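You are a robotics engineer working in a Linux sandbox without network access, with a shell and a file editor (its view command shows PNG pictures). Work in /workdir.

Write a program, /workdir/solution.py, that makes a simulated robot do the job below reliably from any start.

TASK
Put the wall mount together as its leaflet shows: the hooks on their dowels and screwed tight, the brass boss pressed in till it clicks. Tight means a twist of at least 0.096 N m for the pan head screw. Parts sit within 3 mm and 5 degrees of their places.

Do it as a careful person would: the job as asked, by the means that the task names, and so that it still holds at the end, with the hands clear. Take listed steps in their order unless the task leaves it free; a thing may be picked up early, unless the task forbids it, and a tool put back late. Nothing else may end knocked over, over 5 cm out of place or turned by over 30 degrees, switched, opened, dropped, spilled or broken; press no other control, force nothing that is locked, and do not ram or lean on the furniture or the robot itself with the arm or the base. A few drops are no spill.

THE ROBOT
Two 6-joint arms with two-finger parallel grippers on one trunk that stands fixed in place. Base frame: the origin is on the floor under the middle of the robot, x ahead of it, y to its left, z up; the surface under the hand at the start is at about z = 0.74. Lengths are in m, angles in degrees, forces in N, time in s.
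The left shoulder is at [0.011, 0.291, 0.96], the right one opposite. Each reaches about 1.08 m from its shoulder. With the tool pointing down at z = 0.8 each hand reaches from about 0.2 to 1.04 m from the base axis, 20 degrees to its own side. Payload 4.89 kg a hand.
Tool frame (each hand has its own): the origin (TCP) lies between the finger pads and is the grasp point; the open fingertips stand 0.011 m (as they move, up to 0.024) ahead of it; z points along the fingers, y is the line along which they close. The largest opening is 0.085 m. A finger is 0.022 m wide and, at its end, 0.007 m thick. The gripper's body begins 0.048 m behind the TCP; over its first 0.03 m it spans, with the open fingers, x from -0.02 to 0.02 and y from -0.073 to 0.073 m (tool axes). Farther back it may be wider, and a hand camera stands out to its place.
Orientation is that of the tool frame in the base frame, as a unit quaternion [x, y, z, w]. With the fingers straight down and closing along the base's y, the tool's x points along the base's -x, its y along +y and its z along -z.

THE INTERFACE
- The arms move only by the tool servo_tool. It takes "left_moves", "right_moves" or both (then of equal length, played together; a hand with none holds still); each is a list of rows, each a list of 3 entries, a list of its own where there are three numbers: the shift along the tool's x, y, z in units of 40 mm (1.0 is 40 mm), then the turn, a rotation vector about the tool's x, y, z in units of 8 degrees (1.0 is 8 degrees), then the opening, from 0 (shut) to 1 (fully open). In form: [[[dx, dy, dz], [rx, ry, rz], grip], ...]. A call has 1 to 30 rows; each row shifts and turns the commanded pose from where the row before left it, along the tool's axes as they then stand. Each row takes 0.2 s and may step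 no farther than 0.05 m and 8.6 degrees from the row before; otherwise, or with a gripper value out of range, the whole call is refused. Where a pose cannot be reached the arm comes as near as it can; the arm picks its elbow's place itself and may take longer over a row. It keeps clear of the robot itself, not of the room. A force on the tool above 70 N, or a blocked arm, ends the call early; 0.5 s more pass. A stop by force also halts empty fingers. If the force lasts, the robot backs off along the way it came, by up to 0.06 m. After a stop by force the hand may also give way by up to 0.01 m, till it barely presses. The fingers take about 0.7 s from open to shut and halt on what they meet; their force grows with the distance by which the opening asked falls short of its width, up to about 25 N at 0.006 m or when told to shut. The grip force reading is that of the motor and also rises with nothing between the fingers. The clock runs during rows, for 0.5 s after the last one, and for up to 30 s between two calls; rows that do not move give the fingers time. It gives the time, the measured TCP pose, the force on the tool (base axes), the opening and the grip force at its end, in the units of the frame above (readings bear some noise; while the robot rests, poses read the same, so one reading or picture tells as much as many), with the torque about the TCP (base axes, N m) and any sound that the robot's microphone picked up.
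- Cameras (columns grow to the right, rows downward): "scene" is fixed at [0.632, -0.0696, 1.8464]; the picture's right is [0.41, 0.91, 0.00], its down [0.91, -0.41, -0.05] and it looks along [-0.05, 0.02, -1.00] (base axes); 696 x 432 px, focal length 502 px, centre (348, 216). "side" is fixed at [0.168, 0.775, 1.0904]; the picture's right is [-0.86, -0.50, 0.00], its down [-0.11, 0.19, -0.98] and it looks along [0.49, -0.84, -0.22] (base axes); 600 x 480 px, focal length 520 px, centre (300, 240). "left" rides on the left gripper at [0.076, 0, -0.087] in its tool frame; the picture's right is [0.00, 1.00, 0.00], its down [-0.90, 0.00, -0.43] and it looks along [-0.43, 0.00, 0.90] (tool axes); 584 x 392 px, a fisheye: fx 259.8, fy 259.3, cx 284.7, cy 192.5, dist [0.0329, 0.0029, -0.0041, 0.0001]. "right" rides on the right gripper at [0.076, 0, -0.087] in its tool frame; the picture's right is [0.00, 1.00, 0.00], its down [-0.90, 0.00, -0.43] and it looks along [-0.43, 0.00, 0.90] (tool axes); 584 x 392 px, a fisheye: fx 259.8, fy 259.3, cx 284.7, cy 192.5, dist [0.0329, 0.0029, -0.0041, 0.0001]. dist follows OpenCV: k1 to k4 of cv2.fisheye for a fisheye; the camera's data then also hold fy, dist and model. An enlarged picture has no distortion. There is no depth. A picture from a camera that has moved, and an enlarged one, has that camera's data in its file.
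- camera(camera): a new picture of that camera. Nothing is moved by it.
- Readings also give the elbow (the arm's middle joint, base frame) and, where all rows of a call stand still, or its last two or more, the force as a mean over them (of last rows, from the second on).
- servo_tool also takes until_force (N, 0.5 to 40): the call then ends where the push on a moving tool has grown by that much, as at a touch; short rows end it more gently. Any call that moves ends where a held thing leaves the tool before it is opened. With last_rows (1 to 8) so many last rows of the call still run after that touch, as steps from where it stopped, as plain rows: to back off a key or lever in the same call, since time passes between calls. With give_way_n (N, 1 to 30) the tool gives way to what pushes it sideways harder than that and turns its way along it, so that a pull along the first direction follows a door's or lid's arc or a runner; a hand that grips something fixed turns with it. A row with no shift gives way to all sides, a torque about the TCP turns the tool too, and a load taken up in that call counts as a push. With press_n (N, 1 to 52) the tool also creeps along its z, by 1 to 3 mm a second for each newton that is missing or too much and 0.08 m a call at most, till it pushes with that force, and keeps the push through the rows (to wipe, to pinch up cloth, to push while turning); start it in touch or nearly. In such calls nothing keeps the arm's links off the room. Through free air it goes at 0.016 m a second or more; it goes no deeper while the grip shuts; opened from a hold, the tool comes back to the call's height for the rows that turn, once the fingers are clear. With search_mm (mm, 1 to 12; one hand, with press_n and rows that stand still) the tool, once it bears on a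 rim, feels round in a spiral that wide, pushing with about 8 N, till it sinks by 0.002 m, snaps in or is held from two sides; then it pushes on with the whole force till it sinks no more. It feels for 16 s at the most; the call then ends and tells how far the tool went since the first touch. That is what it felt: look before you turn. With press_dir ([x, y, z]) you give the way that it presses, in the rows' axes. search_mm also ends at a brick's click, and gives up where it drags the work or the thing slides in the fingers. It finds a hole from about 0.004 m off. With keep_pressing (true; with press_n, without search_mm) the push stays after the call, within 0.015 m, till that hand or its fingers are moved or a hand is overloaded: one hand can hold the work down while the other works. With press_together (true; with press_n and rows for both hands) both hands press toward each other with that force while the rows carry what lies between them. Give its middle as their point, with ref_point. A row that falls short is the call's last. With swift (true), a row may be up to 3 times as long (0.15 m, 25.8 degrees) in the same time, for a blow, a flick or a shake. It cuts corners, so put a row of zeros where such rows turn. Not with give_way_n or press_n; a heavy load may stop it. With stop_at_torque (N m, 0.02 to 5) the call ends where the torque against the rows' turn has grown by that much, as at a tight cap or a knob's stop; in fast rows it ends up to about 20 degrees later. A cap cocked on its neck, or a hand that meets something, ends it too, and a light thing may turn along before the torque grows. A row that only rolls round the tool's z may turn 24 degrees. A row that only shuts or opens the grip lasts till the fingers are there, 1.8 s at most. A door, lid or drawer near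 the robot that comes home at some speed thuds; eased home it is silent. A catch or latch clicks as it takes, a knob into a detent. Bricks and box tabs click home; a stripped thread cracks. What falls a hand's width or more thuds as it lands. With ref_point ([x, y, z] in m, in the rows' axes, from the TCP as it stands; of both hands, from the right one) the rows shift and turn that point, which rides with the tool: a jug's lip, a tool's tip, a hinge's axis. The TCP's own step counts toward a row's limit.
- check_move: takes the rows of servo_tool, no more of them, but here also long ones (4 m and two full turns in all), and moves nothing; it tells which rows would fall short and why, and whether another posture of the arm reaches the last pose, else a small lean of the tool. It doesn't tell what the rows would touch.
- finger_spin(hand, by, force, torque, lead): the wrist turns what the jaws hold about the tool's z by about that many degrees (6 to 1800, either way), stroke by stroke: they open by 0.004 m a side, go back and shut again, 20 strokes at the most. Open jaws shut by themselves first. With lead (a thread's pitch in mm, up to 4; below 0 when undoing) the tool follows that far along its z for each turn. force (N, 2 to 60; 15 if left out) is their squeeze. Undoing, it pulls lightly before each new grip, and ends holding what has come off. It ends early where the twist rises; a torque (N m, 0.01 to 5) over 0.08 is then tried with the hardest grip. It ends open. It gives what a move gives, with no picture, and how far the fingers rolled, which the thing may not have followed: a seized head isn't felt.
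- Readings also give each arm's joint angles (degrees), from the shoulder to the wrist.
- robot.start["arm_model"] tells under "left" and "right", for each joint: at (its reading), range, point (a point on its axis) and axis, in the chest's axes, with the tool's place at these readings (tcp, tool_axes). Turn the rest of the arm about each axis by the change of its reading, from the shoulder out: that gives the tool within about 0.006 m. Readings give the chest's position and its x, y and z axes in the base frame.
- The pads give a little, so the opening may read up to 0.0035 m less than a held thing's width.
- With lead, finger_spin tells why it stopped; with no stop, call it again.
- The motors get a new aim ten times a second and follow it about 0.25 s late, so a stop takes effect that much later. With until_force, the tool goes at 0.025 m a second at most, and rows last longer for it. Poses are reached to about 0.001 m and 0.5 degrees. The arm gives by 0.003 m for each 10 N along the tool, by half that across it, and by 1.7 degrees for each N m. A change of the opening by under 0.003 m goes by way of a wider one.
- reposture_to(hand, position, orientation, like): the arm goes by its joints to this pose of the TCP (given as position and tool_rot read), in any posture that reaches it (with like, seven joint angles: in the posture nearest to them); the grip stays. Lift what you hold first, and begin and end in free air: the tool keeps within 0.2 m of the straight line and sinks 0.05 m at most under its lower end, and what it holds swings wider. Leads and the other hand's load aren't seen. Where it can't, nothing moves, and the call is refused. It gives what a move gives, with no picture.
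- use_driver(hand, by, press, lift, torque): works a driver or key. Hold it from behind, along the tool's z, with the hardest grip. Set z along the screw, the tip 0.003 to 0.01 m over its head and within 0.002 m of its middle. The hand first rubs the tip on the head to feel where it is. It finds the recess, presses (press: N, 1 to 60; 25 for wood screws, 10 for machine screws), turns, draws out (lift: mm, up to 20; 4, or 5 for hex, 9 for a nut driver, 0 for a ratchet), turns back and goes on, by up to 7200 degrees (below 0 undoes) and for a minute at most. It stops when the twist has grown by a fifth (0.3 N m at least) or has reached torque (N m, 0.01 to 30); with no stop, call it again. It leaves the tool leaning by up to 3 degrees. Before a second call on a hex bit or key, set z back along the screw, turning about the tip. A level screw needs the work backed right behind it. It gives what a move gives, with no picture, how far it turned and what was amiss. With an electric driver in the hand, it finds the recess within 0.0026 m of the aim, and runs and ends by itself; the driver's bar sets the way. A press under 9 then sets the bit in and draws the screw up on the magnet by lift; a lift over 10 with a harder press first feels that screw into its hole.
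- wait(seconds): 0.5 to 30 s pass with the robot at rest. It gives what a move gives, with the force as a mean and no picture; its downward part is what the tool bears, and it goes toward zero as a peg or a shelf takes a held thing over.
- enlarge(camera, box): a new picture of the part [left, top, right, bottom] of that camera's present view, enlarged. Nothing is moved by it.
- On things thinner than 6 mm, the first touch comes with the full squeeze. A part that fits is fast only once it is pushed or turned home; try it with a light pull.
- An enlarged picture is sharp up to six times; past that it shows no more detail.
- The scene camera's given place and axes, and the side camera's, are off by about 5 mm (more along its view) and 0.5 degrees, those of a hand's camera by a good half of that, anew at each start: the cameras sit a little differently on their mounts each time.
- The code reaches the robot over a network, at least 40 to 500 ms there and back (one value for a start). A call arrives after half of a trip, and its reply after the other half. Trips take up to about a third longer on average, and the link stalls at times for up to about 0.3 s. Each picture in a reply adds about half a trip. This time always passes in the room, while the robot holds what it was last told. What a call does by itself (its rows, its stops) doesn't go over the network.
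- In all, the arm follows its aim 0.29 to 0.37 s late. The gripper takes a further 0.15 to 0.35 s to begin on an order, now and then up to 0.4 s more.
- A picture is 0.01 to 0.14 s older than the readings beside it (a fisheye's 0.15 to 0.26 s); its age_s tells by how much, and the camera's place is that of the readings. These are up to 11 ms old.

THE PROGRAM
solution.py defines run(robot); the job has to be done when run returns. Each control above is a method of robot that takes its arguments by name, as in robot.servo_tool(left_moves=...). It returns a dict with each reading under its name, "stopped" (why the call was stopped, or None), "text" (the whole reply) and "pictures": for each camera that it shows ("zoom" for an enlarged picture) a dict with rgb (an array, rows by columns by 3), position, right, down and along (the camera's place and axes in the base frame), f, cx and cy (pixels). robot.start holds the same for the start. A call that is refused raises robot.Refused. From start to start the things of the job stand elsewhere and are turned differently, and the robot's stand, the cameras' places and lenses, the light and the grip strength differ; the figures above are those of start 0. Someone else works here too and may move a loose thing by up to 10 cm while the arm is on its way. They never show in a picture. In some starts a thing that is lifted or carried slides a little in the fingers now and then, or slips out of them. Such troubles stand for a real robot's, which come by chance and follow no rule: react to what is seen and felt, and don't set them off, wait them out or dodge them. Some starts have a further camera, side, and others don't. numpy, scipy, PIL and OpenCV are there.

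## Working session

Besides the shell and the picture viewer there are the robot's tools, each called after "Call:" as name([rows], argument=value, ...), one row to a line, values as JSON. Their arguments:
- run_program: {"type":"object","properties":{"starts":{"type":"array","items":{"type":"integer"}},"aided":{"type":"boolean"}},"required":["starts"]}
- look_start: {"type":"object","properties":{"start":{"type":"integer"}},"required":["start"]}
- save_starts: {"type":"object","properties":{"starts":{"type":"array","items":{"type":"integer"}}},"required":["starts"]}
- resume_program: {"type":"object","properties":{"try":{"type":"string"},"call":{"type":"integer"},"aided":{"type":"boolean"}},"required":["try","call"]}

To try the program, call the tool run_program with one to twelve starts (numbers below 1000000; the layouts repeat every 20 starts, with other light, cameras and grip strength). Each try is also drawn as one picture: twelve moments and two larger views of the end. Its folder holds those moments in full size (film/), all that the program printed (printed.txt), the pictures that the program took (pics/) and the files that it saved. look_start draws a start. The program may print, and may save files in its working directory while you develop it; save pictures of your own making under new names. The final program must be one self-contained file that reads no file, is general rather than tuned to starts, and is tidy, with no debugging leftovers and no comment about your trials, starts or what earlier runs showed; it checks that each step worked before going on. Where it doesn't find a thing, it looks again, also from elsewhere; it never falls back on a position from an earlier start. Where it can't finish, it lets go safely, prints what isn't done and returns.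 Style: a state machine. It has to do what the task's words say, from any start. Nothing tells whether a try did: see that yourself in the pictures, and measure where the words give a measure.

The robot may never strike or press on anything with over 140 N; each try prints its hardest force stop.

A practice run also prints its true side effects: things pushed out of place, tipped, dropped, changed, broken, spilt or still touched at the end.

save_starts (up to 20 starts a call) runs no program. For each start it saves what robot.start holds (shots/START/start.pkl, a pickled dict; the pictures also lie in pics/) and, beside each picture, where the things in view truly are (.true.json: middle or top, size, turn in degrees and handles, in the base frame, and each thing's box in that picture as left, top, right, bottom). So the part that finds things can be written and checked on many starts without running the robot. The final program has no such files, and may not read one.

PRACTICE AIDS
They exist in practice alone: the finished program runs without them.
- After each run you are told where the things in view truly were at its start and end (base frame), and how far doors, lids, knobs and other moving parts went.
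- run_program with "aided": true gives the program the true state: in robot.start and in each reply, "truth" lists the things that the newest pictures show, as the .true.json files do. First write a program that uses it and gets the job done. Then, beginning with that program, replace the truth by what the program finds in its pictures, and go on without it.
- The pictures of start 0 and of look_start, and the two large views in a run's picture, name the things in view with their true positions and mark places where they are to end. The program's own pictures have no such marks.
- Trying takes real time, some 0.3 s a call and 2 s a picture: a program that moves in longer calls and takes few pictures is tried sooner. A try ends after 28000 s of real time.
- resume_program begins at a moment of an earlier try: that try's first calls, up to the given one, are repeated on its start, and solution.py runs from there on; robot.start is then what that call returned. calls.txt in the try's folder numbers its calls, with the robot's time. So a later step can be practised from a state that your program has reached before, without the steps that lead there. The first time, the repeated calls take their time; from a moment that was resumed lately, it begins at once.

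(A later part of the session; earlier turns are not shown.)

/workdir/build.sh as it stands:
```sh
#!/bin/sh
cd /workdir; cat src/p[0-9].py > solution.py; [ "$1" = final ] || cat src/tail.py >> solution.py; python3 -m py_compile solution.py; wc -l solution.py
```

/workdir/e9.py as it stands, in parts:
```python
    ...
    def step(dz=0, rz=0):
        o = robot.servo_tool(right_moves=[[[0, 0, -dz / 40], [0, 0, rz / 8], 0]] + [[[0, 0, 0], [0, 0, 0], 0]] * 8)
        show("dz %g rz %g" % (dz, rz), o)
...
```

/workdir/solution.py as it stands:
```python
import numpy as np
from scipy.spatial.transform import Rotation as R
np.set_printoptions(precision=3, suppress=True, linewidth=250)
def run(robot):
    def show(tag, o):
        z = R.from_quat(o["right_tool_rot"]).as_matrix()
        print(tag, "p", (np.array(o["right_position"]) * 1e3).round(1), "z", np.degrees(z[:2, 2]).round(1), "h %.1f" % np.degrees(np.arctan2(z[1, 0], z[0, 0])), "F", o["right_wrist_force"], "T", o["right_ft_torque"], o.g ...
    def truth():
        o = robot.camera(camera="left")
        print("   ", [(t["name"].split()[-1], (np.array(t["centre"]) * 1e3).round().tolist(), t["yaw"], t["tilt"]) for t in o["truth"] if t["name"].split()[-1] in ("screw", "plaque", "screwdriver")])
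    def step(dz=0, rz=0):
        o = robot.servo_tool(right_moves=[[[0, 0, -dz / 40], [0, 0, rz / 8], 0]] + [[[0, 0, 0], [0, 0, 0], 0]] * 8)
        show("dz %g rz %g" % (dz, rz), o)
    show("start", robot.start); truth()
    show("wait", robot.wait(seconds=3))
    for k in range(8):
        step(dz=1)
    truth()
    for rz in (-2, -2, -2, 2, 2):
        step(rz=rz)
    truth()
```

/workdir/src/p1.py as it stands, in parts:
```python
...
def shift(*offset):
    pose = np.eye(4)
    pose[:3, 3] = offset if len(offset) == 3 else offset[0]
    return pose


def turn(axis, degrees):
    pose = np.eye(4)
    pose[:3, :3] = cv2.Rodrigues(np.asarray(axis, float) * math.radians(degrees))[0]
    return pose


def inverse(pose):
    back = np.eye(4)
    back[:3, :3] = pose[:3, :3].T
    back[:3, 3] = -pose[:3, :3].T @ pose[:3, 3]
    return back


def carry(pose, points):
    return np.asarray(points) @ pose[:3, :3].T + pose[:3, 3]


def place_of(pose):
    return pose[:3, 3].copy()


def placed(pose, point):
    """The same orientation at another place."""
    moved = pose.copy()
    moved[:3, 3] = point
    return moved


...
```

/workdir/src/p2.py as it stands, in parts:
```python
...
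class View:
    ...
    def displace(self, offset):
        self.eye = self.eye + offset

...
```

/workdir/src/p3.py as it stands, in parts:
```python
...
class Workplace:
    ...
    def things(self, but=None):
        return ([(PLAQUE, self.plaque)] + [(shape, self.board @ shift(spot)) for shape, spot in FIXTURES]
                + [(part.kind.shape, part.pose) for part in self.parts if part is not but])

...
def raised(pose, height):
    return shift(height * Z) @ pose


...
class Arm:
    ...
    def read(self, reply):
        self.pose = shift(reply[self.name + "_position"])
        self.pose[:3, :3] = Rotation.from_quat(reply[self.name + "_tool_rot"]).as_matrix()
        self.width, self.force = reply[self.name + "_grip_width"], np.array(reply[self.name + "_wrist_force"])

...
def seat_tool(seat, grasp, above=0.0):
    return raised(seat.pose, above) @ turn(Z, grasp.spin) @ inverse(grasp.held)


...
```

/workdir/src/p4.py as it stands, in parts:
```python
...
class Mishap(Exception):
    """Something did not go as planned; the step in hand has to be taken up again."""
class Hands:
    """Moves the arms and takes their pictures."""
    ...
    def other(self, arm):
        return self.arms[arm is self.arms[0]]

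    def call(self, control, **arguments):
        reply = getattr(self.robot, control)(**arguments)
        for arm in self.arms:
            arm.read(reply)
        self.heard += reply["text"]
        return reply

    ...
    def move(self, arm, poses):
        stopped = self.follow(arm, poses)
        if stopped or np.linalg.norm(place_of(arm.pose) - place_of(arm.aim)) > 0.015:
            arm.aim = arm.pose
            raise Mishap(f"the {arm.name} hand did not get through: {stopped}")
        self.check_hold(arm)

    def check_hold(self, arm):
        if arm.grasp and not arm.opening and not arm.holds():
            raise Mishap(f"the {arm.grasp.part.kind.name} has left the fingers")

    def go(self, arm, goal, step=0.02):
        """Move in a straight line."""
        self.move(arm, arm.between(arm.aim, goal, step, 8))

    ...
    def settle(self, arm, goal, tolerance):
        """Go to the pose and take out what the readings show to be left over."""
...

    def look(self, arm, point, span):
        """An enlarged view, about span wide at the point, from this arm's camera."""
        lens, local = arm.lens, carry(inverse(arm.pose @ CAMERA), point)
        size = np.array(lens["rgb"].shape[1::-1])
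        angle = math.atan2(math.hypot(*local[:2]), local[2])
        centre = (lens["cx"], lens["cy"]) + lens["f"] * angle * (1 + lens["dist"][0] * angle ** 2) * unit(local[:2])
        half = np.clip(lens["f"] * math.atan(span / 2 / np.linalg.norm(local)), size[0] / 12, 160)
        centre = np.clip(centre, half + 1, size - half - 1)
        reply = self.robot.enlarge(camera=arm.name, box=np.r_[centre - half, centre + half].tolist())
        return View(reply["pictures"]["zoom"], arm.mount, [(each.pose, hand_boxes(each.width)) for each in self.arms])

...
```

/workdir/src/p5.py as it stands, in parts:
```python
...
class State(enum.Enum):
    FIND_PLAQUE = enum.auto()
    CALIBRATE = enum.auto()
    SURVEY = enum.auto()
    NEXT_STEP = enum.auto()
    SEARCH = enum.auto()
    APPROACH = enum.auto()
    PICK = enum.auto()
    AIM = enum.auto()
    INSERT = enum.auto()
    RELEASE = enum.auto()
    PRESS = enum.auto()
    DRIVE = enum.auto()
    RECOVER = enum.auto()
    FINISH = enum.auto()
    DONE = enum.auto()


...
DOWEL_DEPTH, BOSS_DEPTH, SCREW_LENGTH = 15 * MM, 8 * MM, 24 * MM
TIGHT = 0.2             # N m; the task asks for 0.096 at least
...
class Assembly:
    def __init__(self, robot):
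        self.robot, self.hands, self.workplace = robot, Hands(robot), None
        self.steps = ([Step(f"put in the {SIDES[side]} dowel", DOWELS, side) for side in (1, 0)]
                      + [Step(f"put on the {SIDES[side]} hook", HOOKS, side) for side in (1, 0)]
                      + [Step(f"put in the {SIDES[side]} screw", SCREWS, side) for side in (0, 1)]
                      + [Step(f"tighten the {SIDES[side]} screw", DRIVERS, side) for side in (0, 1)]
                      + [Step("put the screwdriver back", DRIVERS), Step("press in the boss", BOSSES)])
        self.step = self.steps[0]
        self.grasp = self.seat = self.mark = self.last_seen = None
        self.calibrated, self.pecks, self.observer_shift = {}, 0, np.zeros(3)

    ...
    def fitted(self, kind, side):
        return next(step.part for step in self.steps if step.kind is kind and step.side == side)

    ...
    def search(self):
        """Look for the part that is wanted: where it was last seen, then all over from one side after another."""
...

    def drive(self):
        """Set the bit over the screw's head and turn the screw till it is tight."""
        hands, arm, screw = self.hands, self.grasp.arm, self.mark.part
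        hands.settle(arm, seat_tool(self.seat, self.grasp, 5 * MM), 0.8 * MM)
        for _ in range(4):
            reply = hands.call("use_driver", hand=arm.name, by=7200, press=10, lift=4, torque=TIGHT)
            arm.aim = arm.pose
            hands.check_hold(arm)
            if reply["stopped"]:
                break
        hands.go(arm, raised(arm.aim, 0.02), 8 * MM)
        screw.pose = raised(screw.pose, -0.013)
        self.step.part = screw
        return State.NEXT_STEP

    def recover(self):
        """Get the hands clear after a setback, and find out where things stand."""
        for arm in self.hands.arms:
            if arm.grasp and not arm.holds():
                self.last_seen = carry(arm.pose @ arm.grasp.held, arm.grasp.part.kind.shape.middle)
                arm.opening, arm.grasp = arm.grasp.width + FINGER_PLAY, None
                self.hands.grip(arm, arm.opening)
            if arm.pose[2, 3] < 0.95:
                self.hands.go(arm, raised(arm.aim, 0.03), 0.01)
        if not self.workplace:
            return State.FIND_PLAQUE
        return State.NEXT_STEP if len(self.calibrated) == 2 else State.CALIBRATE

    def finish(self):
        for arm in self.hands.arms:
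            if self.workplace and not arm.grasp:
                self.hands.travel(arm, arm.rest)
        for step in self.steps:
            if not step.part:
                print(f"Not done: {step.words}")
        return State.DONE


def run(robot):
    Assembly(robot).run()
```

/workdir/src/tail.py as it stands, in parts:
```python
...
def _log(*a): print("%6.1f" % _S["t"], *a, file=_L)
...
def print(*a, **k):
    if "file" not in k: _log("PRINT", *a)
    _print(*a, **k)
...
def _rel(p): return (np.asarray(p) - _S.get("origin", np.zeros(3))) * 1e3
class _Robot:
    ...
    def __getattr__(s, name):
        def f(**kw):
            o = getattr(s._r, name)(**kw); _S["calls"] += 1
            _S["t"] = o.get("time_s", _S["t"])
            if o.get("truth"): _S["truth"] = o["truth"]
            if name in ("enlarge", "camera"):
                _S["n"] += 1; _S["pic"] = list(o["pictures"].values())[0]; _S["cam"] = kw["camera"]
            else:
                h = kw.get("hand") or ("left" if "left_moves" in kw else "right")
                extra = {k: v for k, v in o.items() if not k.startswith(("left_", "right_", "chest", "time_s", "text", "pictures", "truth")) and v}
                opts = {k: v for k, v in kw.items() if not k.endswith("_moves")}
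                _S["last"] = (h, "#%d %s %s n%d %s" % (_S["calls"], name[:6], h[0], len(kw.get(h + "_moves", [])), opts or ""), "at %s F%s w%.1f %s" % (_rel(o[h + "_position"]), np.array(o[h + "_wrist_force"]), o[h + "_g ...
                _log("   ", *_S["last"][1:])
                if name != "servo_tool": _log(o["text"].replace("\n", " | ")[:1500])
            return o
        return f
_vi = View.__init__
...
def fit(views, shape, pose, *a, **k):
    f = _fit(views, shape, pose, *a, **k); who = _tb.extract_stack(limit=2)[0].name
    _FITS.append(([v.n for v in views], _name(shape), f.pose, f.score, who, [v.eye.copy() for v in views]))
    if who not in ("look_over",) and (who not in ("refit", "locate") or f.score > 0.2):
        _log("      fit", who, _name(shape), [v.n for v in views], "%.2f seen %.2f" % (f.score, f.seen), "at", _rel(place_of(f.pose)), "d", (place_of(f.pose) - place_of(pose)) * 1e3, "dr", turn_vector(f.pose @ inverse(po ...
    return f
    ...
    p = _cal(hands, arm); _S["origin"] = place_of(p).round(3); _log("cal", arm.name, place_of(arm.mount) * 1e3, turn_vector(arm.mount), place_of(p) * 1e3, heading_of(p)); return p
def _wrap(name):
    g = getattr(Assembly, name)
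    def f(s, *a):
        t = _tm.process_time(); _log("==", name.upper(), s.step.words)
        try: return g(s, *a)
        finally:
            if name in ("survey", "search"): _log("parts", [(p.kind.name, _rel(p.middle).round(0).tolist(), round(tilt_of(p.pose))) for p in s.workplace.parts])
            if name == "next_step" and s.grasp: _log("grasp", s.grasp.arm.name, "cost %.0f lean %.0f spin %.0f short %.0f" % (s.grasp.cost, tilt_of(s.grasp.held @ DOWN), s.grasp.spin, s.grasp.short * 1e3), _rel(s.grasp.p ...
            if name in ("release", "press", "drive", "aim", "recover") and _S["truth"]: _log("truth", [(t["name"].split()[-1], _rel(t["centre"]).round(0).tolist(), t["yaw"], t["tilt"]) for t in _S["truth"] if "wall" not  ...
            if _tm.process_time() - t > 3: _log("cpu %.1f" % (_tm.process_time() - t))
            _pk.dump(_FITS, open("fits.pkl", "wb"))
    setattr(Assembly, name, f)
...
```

```bash
cd /workdir && cat > sm.py <<'EOF'
"""summary of run logs: python3 sm.py 010 [start]"""
import sys, glob, re
for d in sorted(glob.glob("runs/%s_start%s" % (sys.argv[1], sys.argv[2] if len(sys.argv) > 2 else "*")), key=lambda d: int(d.split("start")[1])):
    print("=====", d)
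    cur, line = None, ""
    for l in open(d + "/log.txt"):
        t = l[:6].strip(); b = l[7:].strip()
        m = re.match(r"== (\w+) (.*)", b)
        if m:
            if m[1] not in ("NEXT_STEP",) and m[2] != cur:
                if line: print(line)
                cur = m[2]; line = "%4.0f %s:" % (float(t), " ".join(cur.split()[-2:]))
            if m[1] != "NEXT_STEP": line += " " + m[1][:3]
        elif b.startswith("PRINT"): line += " [[" + b.split(": ", 1)[-1] + "]]"
        elif b.startswith("fit fit_held"):
            m = re.search(r"\] (\S+) seen \S+ at .* d \[(.*)\] dr \[(.*)\]", b); d_ = [float(x) for x in m[2].split()]; r_ = [float(x) for x in m[3].split()]
            if not line.endswith(")"): line += "(%s d%.0f r%.0f)" % (m[1], sum(x * x for x in d_) ** .5, sum(x * x for x in r_) ** .5)
            else: line = line[:-1] + "+)" if not line.endswith("+)") else line
        elif b.startswith("mark") and "None" in b: line += "?"
        elif "'until_force': 3}" in b: line += "."
        elif "use_dr" in b and b.startswith("#"): line += " %s" % re.search(r"'turned': (-?\d+)", b)[1] + ("!" + re.search(r"'stopped': '([^']*)", b)[1][4:14] if "stopped" in b else "")
        elif b.startswith("hang"): line += " h" + b.split()[1]
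        if "'heard'" in b: line += " <" + re.search(r"'heard': '([^']*)", b)[1] + ">"
        if "Traceback" in b: line += " TRACEBACK"
    print(line, "END", t)
EOF
python3 sm.py 010 | cut -c1-260; grep -h "fit check HOOK" runs/010*/log.txt | awk '$7>0.4' | cut -c1-150
```

```text
===== runs/010_start0
   0 right dowel: FIN CAL SUR APP PIC AIM(0.60 d1 r2) INS.. REL
  94 left dowel: APP PIC AIM(0.63 d1 r1) INS... AIM(0.57 d0 r0) INS. REL
 161 right hook: APP PIC AIM(0.62 d1 r1) INS. REL
 196 left hook: APP PIC AIM(0.58 d1 r1) INS. REL
 228 left screw: APP PIC AIM(0.80 d0 r1) INS. REL
 266 right screw: APP PIC AIM(0.79 d1 r2) INS. REL
 294 left screw: APP PIC AIM(0.59 d2 r1) DRI 684 919 485!twist has 
 457 right screw: AIM(0.62 d4 r2) DRI 834 911 173!twist has 
 602 screwdriver back: AIM(0.31 d2 r1+) INS. REL
 627 the boss: APP PIC AIM?? [[the place for the part is not to be seen]] REC AIM?? [[the place for the part is not to be seen]] REC AIM?? [[the place for the part is not to be seen]] REC AIM?? [[the place for the part is not to be seen]] REC AIM?? [[the place
===== runs/010_start1
   0 right dowel: FIN CAL SUR APP PIC AIM?(0.35 d1 r2+) INS. REL
 118 left dowel: APP PIC AIM(0.57 d1 r1) INS... AIM?(0.59 d0 r0) INS... AIM(0.60 d0 r0) INS.. REL
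 205 right hook: APP PIC AIM(0.58 d1 r1) INS. REL
 249 left hook: APP PIC AIM(0.57 d0 r1) INS. REL
 291 left screw: APP PIC AIM(0.81 d1 r1) INS.. REL
 334 right screw: APP PIC AIM(0.77 d0 r1) INS. REL
 364 left screw: APP PIC AIM(0.61 d2 r1) DRI 664 907 507!twist has 
 531 right screw: AIM?? [[the place for the part is not to be seen]] REC AIM?? [[the place for the part is not to be seen]] REC AIM?? [[the place for the part is not to be seen]] REC AIM?? [[the place for the part is not to be seen]] REC AIM?? [[the place for 
===== runs/010_start2
   0 right dowel: FIN CAL SUR APP PIC AIM?(0.63 d1 r1) INS.. REL
 117 left dowel: APP PIC AIM(0.54 d0 r2) INS.. REL
 154 right hook: APP PIC AIM(0.62 d2 r0) INS. REL
 182 left hook: APP PIC AIM(0.60 d1 r1) INS. REL
 216 left screw: APP PIC AIM(0.82 d1 r1) INS. REL
 257 right screw: APP PIC AIM(0.78 d1 r1) INS. REL
 287 left screw: APP PIC AIM(0.59 d2 r0) DRI 714 910 285!twist has 
 444 right screw: AIM(0.60 d2 r1) DRI 473 995 549!twist has 
 605 screwdriver back: AIM(0.52 d2 r1) INS. REL
 628 the boss: APP PIC AIM?(0.46 d1 r4+) INS.. REL PRE <snap> FIN END 697.3
===== runs/010_start4
   0 right dowel: FIN CAL SUR APP PIC AIM(0.67 d1 r1) INS. REL
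  88 left dowel: APP PIC AIM(0.58 d1 r1) INS.. REL
 120 right hook: APP PIC AIM(0.61 d1 r1) INS. REL
 151 left hook: APP PIC AIM(0.59 d1 r0) INS. REL
 185 left screw: APP PIC AIM(0.79 d1 r1) INS. REL
 222 right screw: APP PIC AIM(0.81 d1 r2) INS. REL
 256 left screw: APP PIC AIM(0.61 d1 r1) DRI 633 969 467!twist has 
 447 right screw: AIM(0.56 d3 r1) DRI 955 413 460!twist has 
 604 screwdriver back: AIM(0.33 d3 r1+) INS. REL
 628 the boss: APP SEA APP PIC AIM?(0.65 d1 r1) INS... AIM?(0.72 d0 r0) INS.. <snap> REL PRE FIN END 733.4
 195.6       fit check HOOK [39, 40] 0.62 seen 1.00 at [  5.22 -70.95   0.87] d [0.87 0.04 0.98] dr [-0.21  0.27  0.72]
 195.6       fit check HOOK [39, 40] 0.62 seen 1.00 at [  5.22 -70.93   0.86] d [ 0.87  0.06 -3.02] dr [-0.2   0.27  0.75]
 227.5       fit check HOOK [45, 46] 0.61 seen 1.00 at [ 3.71 72.7   0.43] d [ 0.09 -0.44  0.54] dr [-0.22  0.36 -0.19]
 227.5       fit check HOOK [45, 46] 0.61 seen 1.00 at [ 3.71 72.94  0.5 ] d [ 0.08 -0.2  -3.38] dr [-0.01  0.31  0.1 ]
 249.2       fit check HOOK [41, 42] 0.63 seen 1.00 at [  6.07 -70.56   0.74] d [0.52 0.32 0.7 ] dr [-0.1   0.35  0.18]
 249.2       fit check HOOK [41, 42] 0.62 seen 1.00 at [  6.07 -70.56   0.74] d [ 0.52  0.32 -3.3 ] dr [-0.1   0.35  0.19]
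 291.0       fit check HOOK [47, 48] 0.61 seen 1.00 at [ 2.43 72.83  0.74] d [-0.54  0.34  0.7 ] dr [-0.04  0.53  0.08]
 291.0       fit check HOOK [47, 48] 0.61 seen 1.00 at [ 2.43 72.83  0.74] d [-0.54  0.34 -3.3 ] dr [-0.04  0.53  0.08]
 181.8       fit check HOOK [40, 41] 0.59 seen 1.00 at [  3.6  -71.12   1.88] d [-0.06 -0.42  1.29] dr [-0.4   0.47 -0.56]
 181.8       fit check HOOK [40, 41] 0.62 seen 1.00 at [  3.55 -70.66   1.97] d [-0.11  0.03 -2.61] dr [-0.    0.43 -0.01]
 215.8       fit check HOOK [46, 47] 0.63 seen 0.98 at [ 3.01 72.04  1.57] d [-0.35 -0.95  0.99] dr [-0.03  0.54 -0.15]
 215.8       fit check HOOK [46, 47] 0.63 seen 0.98 at [ 2.98 72.27  1.7 ] d [-0.38 -0.73 -2.88] dr [0.18 0.48 0.11]
 150.6       fit check HOOK [37, 38] 0.65 seen 1.00 at [  3.26 -72.16   1.69] d [-0.28 -0.49  0.94] dr [0.1  0.47 0.1 ]
 150.6       fit check HOOK [37, 38] 0.65 seen 1.00 at [  3.26 -72.14   1.7 ] d [-0.29 -0.48 -3.06] dr [0.11 0.47 0.13]
 185.1       fit check HOOK [43, 44] 0.64 seen 1.00 at [ 3.33 72.31  1.86] d [-0.64 -0.19  1.1 ] dr [-0.07  0.56 -0.51]
 185.1       fit check HOOK [43, 44] 0.65 seen 1.00 at [ 3.32 72.55  1.95] d [-0.65  0.06 -2.8 ] dr [ 0.14  0.51 -0.23]
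```

```bash
cd /workdir && python3 - <<'EOF'
import re
p4 = open("src/p4.py").read()
p4 = p4.replace('''        self.heard += reply["text"]
''', '''        self.heard += reply.get("heard") or ""
''')
p4 = p4.replace('''    def look(self, arm, point, span):''', '''    def weigh(self, arm):
        """What the resting hand bears."""
        loads = []
        for _ in range(3):
            self.call("wait", seconds=0.6)
            loads.append(-arm.force[2])
        return np.mean(loads)

    def look(self, arm, point, span):''')
open("src/p4.py", "w").write(p4)

p5 = open("src/p5.py").read()
p5 = p5.replace("    DRIVE = enum.auto()\n", "    DRIVE = enum.auto()\n    WITHDRAW = enum.auto()\n")
old = p5[p5.index("    def drive(self):"):p5.index("    def recover(self):")]
new = '''    def drive(self):
        """Set the bit over the screw's head and turn the screw till it is tight."""
        hands, arm = self.hands, self.grasp.arm
        hands.settle(arm, seat_tool(self.seat, self.grasp, 5 * MM), MM)
        self.load = hands.weigh(arm)
        for _ in range(5):
            self.outcome = hands.call("use_driver", hand=arm.name, by=7200, press=10, lift=4, torque=TIGHT)["stopped"]
            arm.aim = arm.pose
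            hands.check_hold(arm)
            if self.outcome:
                break
        return State.WITHDRAW

    def withdraw(self):
        """Rock the bit out of the head; where it sticks and the plaque comes along, set that down and rock harder."""
        hands, arm, screw = self.hands, self.grasp.arm, self.mark.part
        start, tip = arm.aim, shift(place_of(arm.pose @ self.grasp.held))
        for attempt in range(10):
            poses = [start @ turn(Z, -angle) for angle in (1, 2, 3, 3)]
            for row in range(24):
                rock = turn(turn(Z, 30 * row)[:3, 0], min(0.5 * attempt, 2) * (row < 22))
                twist = turn(Z, -3 + 2 * math.sin(row * math.pi / 3))
                poses.append(raised(tip @ rock @ inverse(tip) @ start @ twist, 6.5 * MM * (row / 23) ** 1.5))
            hands.move(arm, poses)
            if hands.weigh(arm) < self.load + 1.2:
                break
            hands.go(arm, start, 1.5 * MM)
        else:
            raise Mishap("the bit does not come out of the screw")
        hands.go(arm, raised(arm.aim, 0.016), 4 * MM)
        seated = placed(screw.pose, carry(self.fitted(HOOKS, self.step.side).pose, HOOK_BORE) - SCREW_LENGTH * Z)
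        views = [hands.look(each, carry(seated, 0.03 * Z), 0.05) for each in (arm, hands.other(arm))]
        views[1].displace(self.observer_shift)
        others = self.workplace.things(but=screw) + [(DRIVER, arm.pose @ self.grasp.held)]
        fits = [fit(views, SCREW, raised(seated, height), [2, 2, 2, 1, 1, 0], 2.5 * MM, others=others,
                    floor=seated[2, 3] + SCREW_LENGTH - MM) for height in np.arange(0, 0.016, 3 * MM)]
        found = max(fits, key=lambda found: found.score)
        if found.score > 0.2:
            screw.pose = found.pose
        if "twist" not in (self.outcome or ""):
            raise Mishap(self.outcome or "the screw turns without getting tight")
        self.step.part = screw
        return State.NEXT_STEP

'''
p5 = p5.replace(old, new)
p5 = p5.replace("self.grasp = self.seat = self.mark = self.last_seen = None", "self.grasp = self.seat = self.mark = self.last_seen = self.load = self.outcome = None")
open("src/p5.py", "w").write(p5)

t = open("src/tail.py").read()
t = t.replace('''h = kw.get("hand") or ("left" if "left_moves" in kw else "right")''', '''h = kw.get("hand") or ("left" if "left_moves" in kw else "right" if "right_moves" in kw else _S.get("h", "right")); _S["h"] = h''')
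t = t.replace('''"pictures", "truth")) and v}''', '''"pictures", "truth", "stopped in")) and v and "allow" not in k}
                if extra.get("stopped"): extra["stopped"] = extra["stopped"][:110].replace("the force on the tool changed by as much as was asked; the commanded pose now lies", "touch")''')
t = t.replace('''"at %s F%s w%.1f %s" % (_rel(o[h + "_position"]), np.array(o[h + "_wrist_force"]),''', '''"at %s F%s T%s w%.1f %s" % (_rel(o[h + "_position"]), np.array(o[h + "_wrist_force"]), np.array(o[h + "_ft_torque"]),''')
t = t.replace('''                if name != "servo_tool": _log(o["text"].replace("\\n", " | ")[:1500])\n''', '')
t = t.replace('("release", "press", "drive", "aim", "recover")', '("release", "press", "withdraw", "aim", "recover")')
t = t.replace('''def _wrap(name):''', '''def _truth(hands, arm, tag):
    o = hands.robot.camera(camera=hands.other(arm).name)
    _log(tag, [(t["name"].split()[-1], _rel(t["centre"]).round(0).tolist(), t["yaw"], t["tilt"]) for t in o.get("truth") or [] if t["name"].split()[-1] in ("screw", "plaque", "screwdriver")])
_we = Hands.weigh
def _weigh(s, arm):
    r = _we(s, arm); _log("hang %.1f" % r)
    if _S["truth"]: _truth(s, arm, "      truth")
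    return r
Hands.weigh = _weigh
_dr = Assembly.drive
def _drive(s):
    r = _dr(s); arm = s.grasp.arm
    if _S["truth"]: _truth(s.hands, arm, "      truth")
    if PROBE and s.step.side == 1 and "twist" in (s.outcome or ""):
        for k in range(14):
            o = s.hands.call("servo_tool", **{arm.name + "_moves": [[[0, 0, 0], [0, 0, 3 / 8], 0]] + [[[0, 0, 0], [0, 0, 0], 0]] * 6}, press_n=10)
            _truth(s.hands, arm, "      probe %d %s" % (3 * k + 3, o[arm.name + "_ft_torque"]))
            if abs(o[arm.name + "_ft_torque"][2]) > 0.3: break
        s.hands.call("servo_tool", **{arm.name + "_moves": [[[0, 0, -0.05], [0, 0, 0], 0]] + [[[0, 0, 0], [0, 0, 0], 0]] * 2})
        arm.aim = arm.pose
    return r
Assembly.drive = _drive
PROBE = True
def _wrap(name):''')
open("src/tail.py", "w").write(t)
EOF
./build.sh
```

```text
1667 solution.py
```

Call:
run_program(starts=[6,8,9,10,12,13,14,15], aided=true)

```text
start 6: the program ran to its end; ended at 897 s after 326 calls; force stops 0; side effects: none; picture: runs/012_start6/film.png
truly, at the start (base frame, m): beech dowel middle [0.603, 0.174, 0.767], turned -170.0 degrees; pine hook middle [0.61, 0.071, 0.788], turned -16.0 degrees; beech dowel middle [0.605, 0.228, 0.767], turned -180.0 degrees; pine hook middle [0.648, -0.056, 0.788], turned -10.0 degrees; pan head screw middle [0.607, -0.27, 0.766], turned -164.0 degrees; pan head screw middle [0.653, -0.473, 0.766], turned -172.0 degrees; brass boss middle [0.654, -0.215, 0.762], turned -143.0 degrees; pointed oiled plaque middle [0.763, -0.15, 0.761], turned -90.0 degrees; amber screwdriver middle [0.828, -0.479, 0.837], turned -90.0 degrees; wall mount project board middle [0.838, -0.15, 0.771], turned -90.0 degrees
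truly, at the end (base frame, m): beech dowel middle [0.767, -0.222, 0.771], turned -169.0 degrees; pine hook middle [0.753, -0.078, 0.807], turned -90.0 degrees; beech dowel middle [0.768, -0.078, 0.771], turned 179.0 degrees; pine hook middle [0.751, -0.222, 0.807], turned -91.0 degrees; pan head screw middle [0.724, -0.078, 0.773], turned 177.0 degrees; pan head screw middle [0.722, -0.222, 0.773], turned 168.0 degrees; brass boss middle [0.751, -0.15, 0.773], turned -93.0 degrees
time 896.8 pics 95

start 8: the program ran to its end; ended at 802 s after 330 calls; force stops 0; side effects: none; picture: runs/012_start8/film.png
truly, at the start (base frame, m): beech dowel middle [0.624, 0.064, 0.767], turned -36.0 degrees; pine hook middle [0.582, -0.073, 0.788], turned -166.0 degrees; beech dowel middle [0.648, 0.319, 0.767], turned -144.0 degrees; pine hook middle [0.892, 0.267, 0.788], turned -1.0 degrees; pan head screw middle [0.823, -0.278, 0.766], turned 122.0 degrees; pan head screw middle [0.64, -0.364, 0.766], turned 168.0 degrees; brass boss middle [0.708, -0.364, 0.762], turned 59.0 degrees; amber screwdriver middle [0.828, -0.381, 0.837], turned -90.0 degrees; pointed oiled plaque middle [0.763, -0.05, 0.761], turned -90.0 degrees; wall mount project board middle [0.838, -0.05, 0.771], turned -90.0 degrees
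truly, at the end (base frame, m): beech dowel middle [0.769, 0.02, 0.771], turned -34.0 degrees; pine hook middle [0.751, -0.123, 0.807], turned -90.0 degrees; beech dowel middle [0.767, -0.123, 0.771], turned -147.0 degrees; pine hook middle [0.753, 0.02, 0.807], turned -90.0 degrees; pan head screw middle [0.722, -0.123, 0.773], turned 104.0 degrees; pan head screw middle [0.724, 0.021, 0.773], turned 155.0 degrees; brass boss middle [0.751, -0.051, 0.773], turned 122.0 degrees
time 801.8 pics 94

start 9: the program ran to its end; ended at 846 s after 306 calls; force stops 0; side effects: none; picture: runs/012_start9/film.png
truly, at the start (base frame, m): beech dowel middle [0.594, 0.07, 0.767], turned -56.0 degrees; pine hook middle [0.876, 0.189, 0.788], turned 169.0 degrees; beech dowel middle [0.641, 0.168, 0.767], turned 151.0 degrees; pine hook middle [0.877, 0.269, 0.788], turned 110.0 degrees; pan head screw middle [0.675, -0.117, 0.766], turned -62.0 degrees; pan head screw middle [0.705, -0.354, 0.766], turned 14.0 degrees; brass boss middle [0.644, -0.176, 0.762], turned -42.0 degrees; amber screwdriver middle [0.828, -0.429, 0.837], turned -90.0 degrees; pointed oiled plaque middle [0.763, -0.1, 0.761], turned -90.0 degrees; wall mount project board middle [0.838, -0.1, 0.771], turned -90.0 degrees; wall mount leaflet middle [1.0, -0.1, 0.885], turned -90.0 degrees
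truly, at the end (base frame, m): beech dowel middle [0.766, -0.17, 0.771], turned -56.0 degrees; pine hook middle [0.75, -0.17, 0.807], turned -90.0 degrees; beech dowel middle [0.767, -0.026, 0.771], turned 147.0 degrees; pine hook middle [0.751, -0.026, 0.807], turned -90.0 degrees; pan head screw middle [0.722, -0.17, 0.773], turned -80.0 degrees; pan head screw middle [0.722, -0.026, 0.773], turned 0.0 degrees; brass boss middle [0.75, -0.099, 0.773], turned 17.0 degrees
Setback while about to tighten the left screw: the bit has found no recess
time 846.2 pics 95

start 10: the program ran to its end; ended at 214 s after 129 calls; force stops 0; side effects: none; picture: runs/012_start10/film.png
truly, at the start (base frame, m): beech dowel middle [0.582, 0.199, 0.767], turned 63.0 degrees; pine hook middle [0.666, 0.454, 0.788], turned -82.0 degrees; beech dowel middle [0.614, 0.422, 0.767], turned 102.0 degrees; pine hook middle [0.844, 0.418, 0.788], turned 115.0 degrees; pan head screw middle [0.6, -0.152, 0.766], turned 164.0 degrees; pan head screw middle [0.846, -0.17, 0.766], turned -56.0 degrees; brass boss middle [0.619, -0.305, 0.762], turned -35.0 degrees; amber screwdriver middle [0.828, -0.279, 0.837], turned -90.0 degrees; pointed oiled plaque middle [0.763, 0.05, 0.761], turned -90.0 degrees
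truly, at the end (base frame, m): beech dowel middle [0.582, 0.199, 0.767], turned 63.0 degrees; pine hook middle [0.666, 0.454, 0.788], turned -82.0 degrees; beech dowel middle [0.614, 0.422, 0.767], turned 102.0 degrees; pine hook middle [0.844, 0.418, 0.788], turned 115.0 degrees; pan head screw middle [0.6, -0.152, 0.766], turned 164.0 degrees; pan head screw middle [0.846, -0.17, 0.766], turned -56.0 degrees; brass boss middle [0.619, -0.305, 0.762], turned -35.0 degrees
Setback while about to put in the right dowel: the left camera shows too few of the plaque's holes
Setback while about to put in the right dowel: the left camera shows too few of the plaque's holes
Setback while about to put in the right dowel: the left camera shows too few of the plaque's holes
Setback while about to put in the right dowel: the left camera shows too few of the plaque's holes
Setback while about to put in the right dowel: the left camera shows too few of the plaque's holes
Setback while about to put in the right dowel: the left camera shows too few of the plaque's holes
Setback while about to put in the right dowel: the left camera shows too few of the plaque's holes
Setback while about to put in the right dowel: the left camera shows too few of the plaque's holes
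Setback while about to put in the right dowel: the left camera shows too few of the plaque's holes
Not done: put in the right dowel
Not done: put in the left dowel
Not done: put on the right hook
Not done: put on the left hook
Not done: put in the left screw
Not done: put in the right screw
Not done: tighten the left screw
Not done: tighten the right screw
Not done: put the screwdriver back
Not done: press in the boss
time 213.6 pics 59

start 12: the program ran to its end; ended at 948 s after 332 calls; force stops 0; side effects: none; picture: runs/012_start12/film.png
truly, at the start (base frame, m): beech dowel middle [0.739, 0.328, 0.767], turned -126.0 degrees; pine hook middle [0.735, 0.188, 0.788], turned -89.0 degrees; beech dowel middle [0.567, 0.18, 0.767], turned -147.0 degrees; pine hook middle [0.535, 0.23, 0.788], turned -85.0 degrees; pan head screw middle [0.531, -0.294, 0.766], turned 45.0 degrees; pan head screw middle [0.567, -0.457, 0.766], turned 111.0 degrees; brass boss middle [0.553, -0.123, 0.762], turned 97.0 degrees; amber screwdriver middle [0.728, -0.379, 0.837], turned -90.0 degrees; pointed oiled plaque middle [0.663, -0.05, 0.761], turned -90.0 degrees; wall mount project board middle [0.738, -0.05, 0.771], turned -90.0 degrees; wall mount leaflet middle [0.9, -0.05, 0.885], turned -90.0 degrees; folded blue t-shirt middle [0.749, 0.587, 0.771], turned -89.0 degrees; folded blue t-shirt middle [0.747, 0.579, 0.75], turned -91.0 degrees
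truly, at the end (base frame, m): beech dowel middle [0.667, -0.123, 0.771], turned -125.0 degrees; pine hook middle [0.651, -0.123, 0.807], turned -90.0 degrees; beech dowel middle [0.668, 0.02, 0.771], turned -102.0 degrees; pine hook middle [0.653, 0.02, 0.807], turned -91.0 degrees; pan head screw middle [0.624, 0.021, 0.773], turned 28.0 degrees; pan head screw middle [0.622, -0.123, 0.773], turned 90.0 degrees; brass boss middle [0.651, -0.051, 0.773], turned 158.0 degrees; amber screwdriver middle [0.727, -0.381, 0.837], turned -81.0 degrees
Setback while about to put on the right hook: the left hand did not get through: stopped in row 7 (left hand): the held thing left the tool; the commanded pose is now the measured one
Setback while about to tighten the right screw: the bit has found no recess
Setback while about to tighten the right screw: the bit has found no recess
time 948.1 pics 110

start 13: the program ran to its end; ended at 832 s after 310 calls; force stops 0; side effects: none; picture: runs/012_start13/film.png
truly, at the start (base frame, m): beech dowel middle [0.631, 0.13, 0.767], turned -88.0 degrees; pine hook middle [0.901, 0.233, 0.788], turned 68.0 degrees; beech dowel middle [0.691, 0.233, 0.767], turned -144.0 degrees; pine hook middle [0.617, 0.0, 0.788], turned -177.0 degrees; pan head screw middle [0.672, -0.058, 0.766], turned -1.0 degrees; pan head screw middle [0.827, -0.262, 0.766], turned -156.0 degrees; brass boss middle [0.804, -0.31, 0.762], turned -56.0 degrees; amber screwdriver middle [0.828, -0.379, 0.837], turned -90.0 degrees; pointed oiled plaque middle [0.763, -0.05, 0.761], turned -90.0 degrees; wall mount project board middle [0.838, -0.05, 0.771], turned -90.0 degrees; wall mount leaflet middle [1.0, -0.05, 0.885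], turned -90.0 degrees
truly, at the end (base frame, m): beech dowel middle [0.766, -0.12, 0.771], turned -86.0 degrees; pine hook middle [0.751, 0.023, 0.807], turned -90.0 degrees; beech dowel middle [0.767, 0.024, 0.771], turned -145.0 degrees; pine hook middle [0.751, -0.12, 0.807], turned -91.0 degrees; pan head screw middle [0.722, 0.024, 0.773], turned -11.0 degrees; pan head screw middle [0.722, -0.12, 0.773], turned -172.0 degrees; brass boss middle [0.75, -0.048, 0.773], turned 34.0 degrees
time 831.7 pics 96

start 14: the program ran to its end; ended at 818 s after 289 calls; force stops 0; side effects: none; picture: runs/012_start14/film.png
truly, at the start (base frame, m): beech dowel middle [0.682, 0.38, 0.767], turned -117.0 degrees; pine hook middle [0.527, 0.3, 0.788], turned 37.0 degrees; beech dowel middle [0.462, 0.142, 0.767], turned 108.0 degrees; pine hook middle [0.411, 0.282, 0.788], turned 26.0 degrees; pan head screw middle [0.496, -0.313, 0.766], turned -54.0 degrees; pan head screw middle [0.508, -0.171, 0.766], turned -85.0 degrees; brass boss middle [0.444, -0.102, 0.762], turned -131.0 degrees; amber screwdriver middle [0.628, -0.279, 0.837], turned -90.0 degrees; folded blue t-shirt middle [0.649, 0.687, 0.771], turned -89.0 degrees; folded blue t-shirt middle [0.647, 0.679, 0.75], turned -91.0 degrees; wall mount leaflet middle [0.8, 0.05, 0.885], turned -90.0 degrees; pointed oiled plaque middle [0.563, 0.05, 0.761], turned -90.0 degrees
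truly, at the end (base frame, m): beech dowel middle [0.569, 0.12, 0.771], turned -124.0 degrees; pine hook middle [0.553, 0.12, 0.807], turned -92.0 degrees; beech dowel middle [0.567, -0.024, 0.771], turned 100.0 degrees; pine hook middle [0.552, -0.024, 0.807], turned -92.0 degrees; pan head screw middle [0.524, 0.12, 0.773], turned -75.0 degrees; pan head screw middle [0.522, -0.024, 0.773], turned 179.0 degrees; brass boss middle [0.551, 0.048, 0.773], turned 169.0 degrees; amber screwdriver middle [0.626, -0.282, 0.837], turned -98.0 degrees; folded blue t-shirt middle [0.649, 0.687, 0.771], turned -89.0 degrees; folded blue t-shirt middle [0.647, 0.679, 0.75], turned -91.0 degrees
Setback while about to tighten the right screw: the bit has found no recess
time 818.4 pics 97

start 15: the program ran to its end; ended at 841 s after 318 calls; force stops 0; side effects: none; picture: runs/012_start15/film.png
truly, at the start (base frame, m): beech dowel middle [0.601, -0.045, 0.767], turned -102.0 degrees; pine hook middle [0.627, 0.183, 0.788], turned -24.0 degrees; beech dowel middle [0.775, 0.357, 0.767], turned 24.0 degrees; pine hook middle [0.857, 0.386, 0.788], turned -19.0 degrees; pan head screw middle [0.656, -0.214, 0.766], turned -132.0 degrees; pan head screw middle [0.648, -0.366, 0.766], turned 122.0 degrees; brass boss middle [0.741, -0.372, 0.762], turned -171.0 degrees; amber screwdriver middle [0.828, -0.329, 0.837], turned -90.0 degrees; pointed oiled plaque middle [0.763, 0.0, 0.761], turned -90.0 degrees
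truly, at the end (base frame, m): beech dowel middle [0.766, -0.073, 0.771], turned -101.0 degrees; pine hook middle [0.751, -0.072, 0.807], turned -90.0 degrees; beech dowel middle [0.767, 0.071, 0.771], turned 27.0 degrees; pine hook middle [0.752, 0.071, 0.807], turned -90.0 degrees; pan head screw middle [0.722, -0.072, 0.773], turned -148.0 degrees; pan head screw middle [0.723, 0.072, 0.773], turned 110.0 degrees; brass boss middle [0.75, 0.0, 0.773], turned 129.0 degrees
time 841.2 pics 93
```

```bash
cd /workdir; python3 sm.py 012 | cut -c1-250; for s in 6 8 13; do grep "probe" runs/012_start$s/log.txt | sed -E "s/\('(plaque|screwdriver)', \[[^]]*\], /\1 /g; s/\('screw', \[[^]]*\], /s /g" | cut -c1-150; done
```

```text
===== runs/012_start6
   0 right dowel: FIN CAL SUR APP PIC AIM(0.57 d1 r1) INS. REL
 123 left dowel: APP PIC AIM(0.58 d1 r1) INS... AIM(0.60 d1 r0) INS.. REL
 209 right hook: APP PIC AIM(0.50 d2 r0) INS. REL
 256 left hook: APP PIC AIM(0.56 d1 r1) INS. REL
 303 left screw: APP PIC AIM(0.72 d1 r1) INS. REL
 347 right screw: APP PIC AIM(0.69 d0 r2) INS. REL
 381 left screw: APP PIC AIM(0.52 d1 r1) DRI h0.6 593 826 221!twist has  WIT h0.7
 564 right screw: AIM(0.48 d3 r1+) DRI h0.5 539 735 525!twist has  WIT h0.5
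 773 screwdriver back: AIM(0.28 d2 r0+) INS. REL
 811 the boss: APP APP PIC AIM(0.10 d2 r5+) INS.. REL PRE <snap> FIN END 896.8
===== runs/012_start8
   0 right dowel: FIN CAL SUR APP PIC AIM(0.52 d1 r1) INS.. REL
 110 left dowel: APP PIC AIM(0.56 d1 r1) INS.. REL
 143 right hook: APP PIC AIM(0.50 d0 r0) INS.. REL
 194 left hook: APP PIC AIM(0.52 d1 r1) INS. REL
 234 left screw: APP PIC AIM(0.80 d0 r1) INS. REL
 273 right screw: APP PIC AIM(0.74 d1 r2) INS. REL
 300 left screw: APP PIC AIM(0.57 d1 r1) DRI h0.6 744 818 300!twist has  WIT h0.5
 460 right screw: AIM(0.55 d4 r1) DRI h0.5 452 763 584!twist has  WIT h1.0
 661 screwdriver back: AIM(0.16 d3 r1+) INS. REL
 699 the boss: APP PIC AIM(0.73 d1 r1) INS... AIM(0.71 d1 r0) INS... AIM(0.27 d4 r8+) INS. <snap> REL PRE FIN END 801.8
===== runs/012_start9
   0 right dowel: FIN CAL SUR APP PIC AIM(0.47 d0 r3+) INS.. REL
 104 left dowel: APP PIC AIM(0.59 d1 r1) INS. REL
 148 right hook: APP PIC AIM(0.52 d1 r1) INS. REL
 189 left hook: APP PIC AIM(0.61 d1 r0) INS. REL
 232 left screw: APP PIC AIM(0.65 d1 r3) INS. REL
 276 right screw: APP PIC AIM(0.72 d1 r2) INS.. REL
 748.0       probe 3 [-0.03, 0.18, 0.0] [s 177.0, 0), s 168.0, 0), screwdriver 169.0, 1), plaque -91.0, 0)]
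 750.9       probe 6 [-0.05, 0.2, 0.02] [s 177.0, 0), s 168.0, 0), screwdriver 166.0, 1), plaque -91.0, 0)]
 753.8       probe 9 [0.01, 0.19, 0.03] [s 177.0, 0), s 168.0, 0), screwdriver 164.0, 1), plaque -91.0, 0)]
 756.7       probe 12 [-0.08, 0.15, 0.51] [s 177.0, 0), s 167.0, 0), screwdriver 162.0, 1), plaque -91.0, 0)]
 640.9       probe 3 [-0.08, 0.07, -0.03] [s 105.0, 0), s 155.0, 0), screwdriver -165.0, 2), plaque -91.0, 0)]
 643.2       probe 6 [-0.08, 0.14, -0.01] [s 105.0, 0), s 155.0, 0), screwdriver -168.0, 3), plaque -91.0, 0)]
 645.4       probe 9 [-0.14, 0.19, 0.25] [s 105.0, 0), s 155.0, 0), screwdriver -171.0, 3), plaque -91.0, 0)]
 647.6       probe 12 [-0.05, 0.08, 0.5] [s 104.0, 0), s 155.0, 0), screwdriver -172.0, 3), plaque -91.0, 0)]
 657.8       probe 3 [-0.01, 0.14, -0.01] [s -10.0, 0), s -172.0, 0), screwdriver -79.0, 2), plaque -90.0, 0)]
 660.2       probe 6 [-0.12, 0.06, 0.0] [s -10.0, 0), s -172.0, 0), screwdriver -82.0, 2), plaque -90.0, 0)]
 662.5       probe 9 [-0.26, 0.13, 0.03] [s -10.0, 0), s -172.0, 0), screwdriver -85.0, 2), plaque -90.0, 0)]
 665.1       probe 12 [-0.23, 0.05, 0.25] [s -10.0, 0), s -172.0, 0), screwdriver -87.0, 2), plaque -90.0, 0)]
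 667.5       probe 15 [-0.3, -0.03, 0.3] [s -10.0, 0), s -172.0, 0), screwdriver -88.0, 2), plaque -90.0, 0)]
 669.8       probe 18 [-0.4, -0.03, 0.26] [s -10.0, 0), s -172.0, 0), screwdriver -88.0, 1), plaque -90.0, 0)]
 672.2       probe 21 [-0.52, -0.03, 0.26] [s -10.0, 0), s -172.0, 0), screwdriver -88.0, 1), plaque -90.0, 0)]
 674.5       probe 24 [-0.5, -0.03, 0.31] [s -10.0, 0), s -172.0, 0), screwdriver -88.0, 2), plaque -90.0, 0)]Traceback (most recent call last):
  File "/workdir/sm.py", line 21, in <module>
    elif "use_dr" in b and b.startswith("#"): line += " %s" % re.search(r"'turned': (-?\d+)", b)[1] + ("!" + re.search(r"'stopped': '([^']*)", b)[1][4:14] if "stopped" in b else "")
                                                              ~~~~~~~~~~~~~~~~~~~~~~~~~~~~~~~~~~^^^
TypeError: 'NoneType' object is not subscriptable
```

```bash
cd /workdir && python3 - <<'EOF'
s = open("sm.py").read()
s = s.replace('''re.search(r"'turned': (-?\\d+)", b)[1]''', '''(re.search(r"'turned': (-?\\d+)", b) or "00")[1]''')
open("sm.py", "w").write(s)
EOF
python3 sm.py 012 | tail -n +24 | cut -c1-230;  for s in 6 8 9 12 13 14 15; do awk '/== DRIVE/{f=1} /tighten the right/{f=0} f' runs/012_start$s/log.txt | grep "   truth" | tail -2 | sed -E "s/\('(plaque|screwdriver)', \[[^]]*\], /\1 /g; s/\('screw', \[[^]]*\], /s /g" | cut -c1-150; done
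```

```text
   0 right dowel: FIN CAL SUR APP PIC AIM(0.47 d0 r3+) INS.. REL
 104 left dowel: APP PIC AIM(0.59 d1 r1) INS. REL
 148 right hook: APP PIC AIM(0.52 d1 r1) INS. REL
 189 left hook: APP PIC AIM(0.61 d1 r0) INS. REL
 232 left screw: APP PIC AIM(0.65 d1 r3) INS. REL
 276 right screw: APP PIC AIM(0.72 d1 r2) INS.. REL
 311 left screw: APP PIC AIM(0.58 d1 r1) DRI h0.5 0!bit has fo WIT h0.5 [[the bit has found no recess]] REC AIM(0.55 d1 r0) DRI h1.2 596 940 199!twist has  WIT h0.5
 555 right screw: AIM(0.61 d4 r2) DRI h0.8 562 729 620!twist has  WIT h0.7
 751 screwdriver back: AIM(0.51 d4 r2) INS. REL
 779 the boss: APP PIC AIM(0.69 d1 r1) INS. <snap> REL PRE FIN END 846.2
===== runs/012_start10
   0 right dowel: FIN CAL [[the left camera shows too few of the plaque's holes]] REC CAL [[the left camera shows too few of the plaque's holes]] REC CAL [[the left camera shows too few of the plaque's holes]] REC CAL [[the left c
===== runs/012_start12
   0 right dowel: FIN CAL SUR APP PIC AIM(0.61 d0 r1) INS. REL
  92 left dowel: APP PIC AIM(0.58 d1 r2) INS. REL
 124 right hook: APP PIC AIM [[the left hand did not get through: stopped in row 7 (left hand): the held thing left the tool; the commanded pose is now the measured one]] REC APP PIC AIM(0.60 d1 r1) INS. REL
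 180 left hook: SEA APP PIC AIM(0.57 d1 r1) INS. REL
 268 left screw: APP PIC AIM(0.78 d1 r1) INS. REL
 312 right screw: APP PIC AIM(0.77 d1 r1) INS. REL
 344 left screw: APP PIC AIM(0.57 d2 r1) DRI h0.5 662 854 389!twist has  WIT h0.5
 536 right screw: AIM(0.44 d4 r0+) DRI h0.6 0!bit has fo WIT h0.4 [[the bit has found no recess]] REC AIM(0.65 d2 r1) DRI h1.1 802 546!bit has fo WIT h0.8 [[the bit has found no recess]] REC AIM(0.64 d2 r0) DRI h0.6 340!twist has 
 857 screwdriver back: AIM(0.56 d3 r0) INS. REL
 884 the boss: APP PIC AIM(0.19 d1 r2+) INS. <snap> REL PRE FIN END 948.1
===== runs/012_start13
   0 right dowel: FIN CAL SUR APP PIC AIM(0.61 d1 r1) INS.. REL
  97 left dowel: APP PIC AIM(0.48 d1 r2+) INS. REL
 148 right hook: APP PIC AIM(0.50 d2 r0) INS. REL
 188 left hook: APP PIC AIM(0.54 d1 r0) INS. REL
 233 left screw: APP PIC AIM(0.75 d1 r3) INS. REL
 271 right screw: APP PIC AIM(0.72 d1 r2) INS. REL
 301 left screw: APP PIC AIM(0.55 d2 r1) DRI h0.4 503 904 436!twist has  WIT h1.0
 490 right screw: AIM(0.58 d5 r2) DRI h0.5 530 928 413!twist has  WIT h1.4
 689 screwdriver back: AIM(0.24 d3 r1+) INS... AIM(0.57 d4 r2) INS. REL
 756 the boss: APP PIC AIM?(0.67 d1 r1) INS... <snap> REL PRE FIN END 831.7
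===== runs/012_start14
   0 right dowel: FIN CAL SUR APP PIC AIM(0.62 d0 r1) INS. REL
 102 left dowel: APP PIC AIM(0.56 d0 r1) INS. REL
 131 right hook: APP PIC AIM(0.61 d1 r0) INS. REL
 164 left hook: APP PIC AIM(0.57 d1 r1) INS. REL
 199 left screw: APP PIC AIM(0.77 d1 r2) INS. REL
 242 right screw: APP PIC AIM?(0.73 d0 r2) INS. REL
 269 left screw: APP PIC AIM(0.56 d1 r0) DRI h0.4 632 776 528!twist has  WIT h1.0
 449 right screw: AIM(0.61 d2 r1) DRI h0.5 381!bit has fo WIT h1.4 [[the bit has found no recess]] REC AIM(0.56 d3 r1) DRI h0.6 624 916 509!twist has  WIT h0.4
 728 screwdriver back: AIM(0.58 d2 r0) INS. REL
 755 the boss: APP PIC AIM(0.75 d1 r0) INS. <snap> REL PRE FIN END 818.4
===== runs/012_start15
   0 right dowel: FIN CAL SUR APP PIC AIM(0.58 d1 r1) INS.. REL
 109 left dowel: APP PIC AIM(0.48 d1 r1+) INS.. REL
 171 right hook: APP PIC AIM(0.25 d2 r5+) INS. REL
 226 left hook: APP PIC AIM(0.54 d1 r1) INS. REL
 261 left screw: APP PIC AIM(0.77 d1 r1) INS. REL
 303 right screw: APP PIC AIM(0.69 d1 r3) INS. REL
 332 left screw: APP PIC AIM(0.59 d2 r1) DRI h0.6 539 341 734 70!twist has  WIT h0.9
 536 right screw: AIM(0.32 d4 r2+) DRI h0.8 631 640 396!twist has  WIT h0.6
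 737 screwdriver back: AIM(0.22 d3 r2+) INS. REL
 762 the boss: APP PIC AIM(0.76 d1 r1) INS... <snap> REL PRE FIN END 841.2
 549.7       truth [s 176.0, 0), s -171.0, 0), screwdriver 180.0, 1), plaque -90.0, 0)]
 561.3       truth [s 178.0, 0), s -170.0, 0), screwdriver -175.0, 1), plaque -89.0, 0)]
 447.6       truth [s 122.0, 0), s 152.0, 0), screwdriver -114.0, 0), plaque -90.0, 0)]
 457.7       truth [s 122.0, 0), s 156.0, 0), screwdriver -109.0, 0), plaque -90.0, 0)]
 541.6       truth [s -63.0, 0), s -1.0, 0), screwdriver -178.0, 0), plaque -90.0, 0)]
 552.5       truth [s -62.0, 0), s 1.0, 0), screwdriver -173.0, 0), plaque -90.0, 0)]
 522.8       truth [s 23.0, 0), s 109.0, 0), screwdriver -151.0, 1), plaque -90.0, 0)]
 533.5       truth [s 28.0, 0), s 110.0, 0), screwdriver -146.0, 2), plaque -90.0, 0)]
 477.3       truth [s -14.0, 0), s -155.0, 0), screwdriver -98.0, 1), plaque -90.0, 0)]
 487.8       truth [s -10.0, 0), s -155.0, 0), screwdriver -93.0, 1), plaque -89.0, 0)]
 436.2       truth [s -74.0, 0), s -84.0, 0), screwdriver -162.0, 1), plaque -90.0, 0)]
 446.8       truth [s -73.0, 0), s -84.0, 0), screwdriver -157.0, 1), plaque -89.0, 0)]
 523.4       truth [s -133.0, 0), s 106.0, 0), screwdriver -68.0, 0), plaque -90.0, 0)]
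 533.8       truth [s -132.0, 0), s 110.0, 0), screwdriver -64.0, 0), plaque -89.0, 0)]
```

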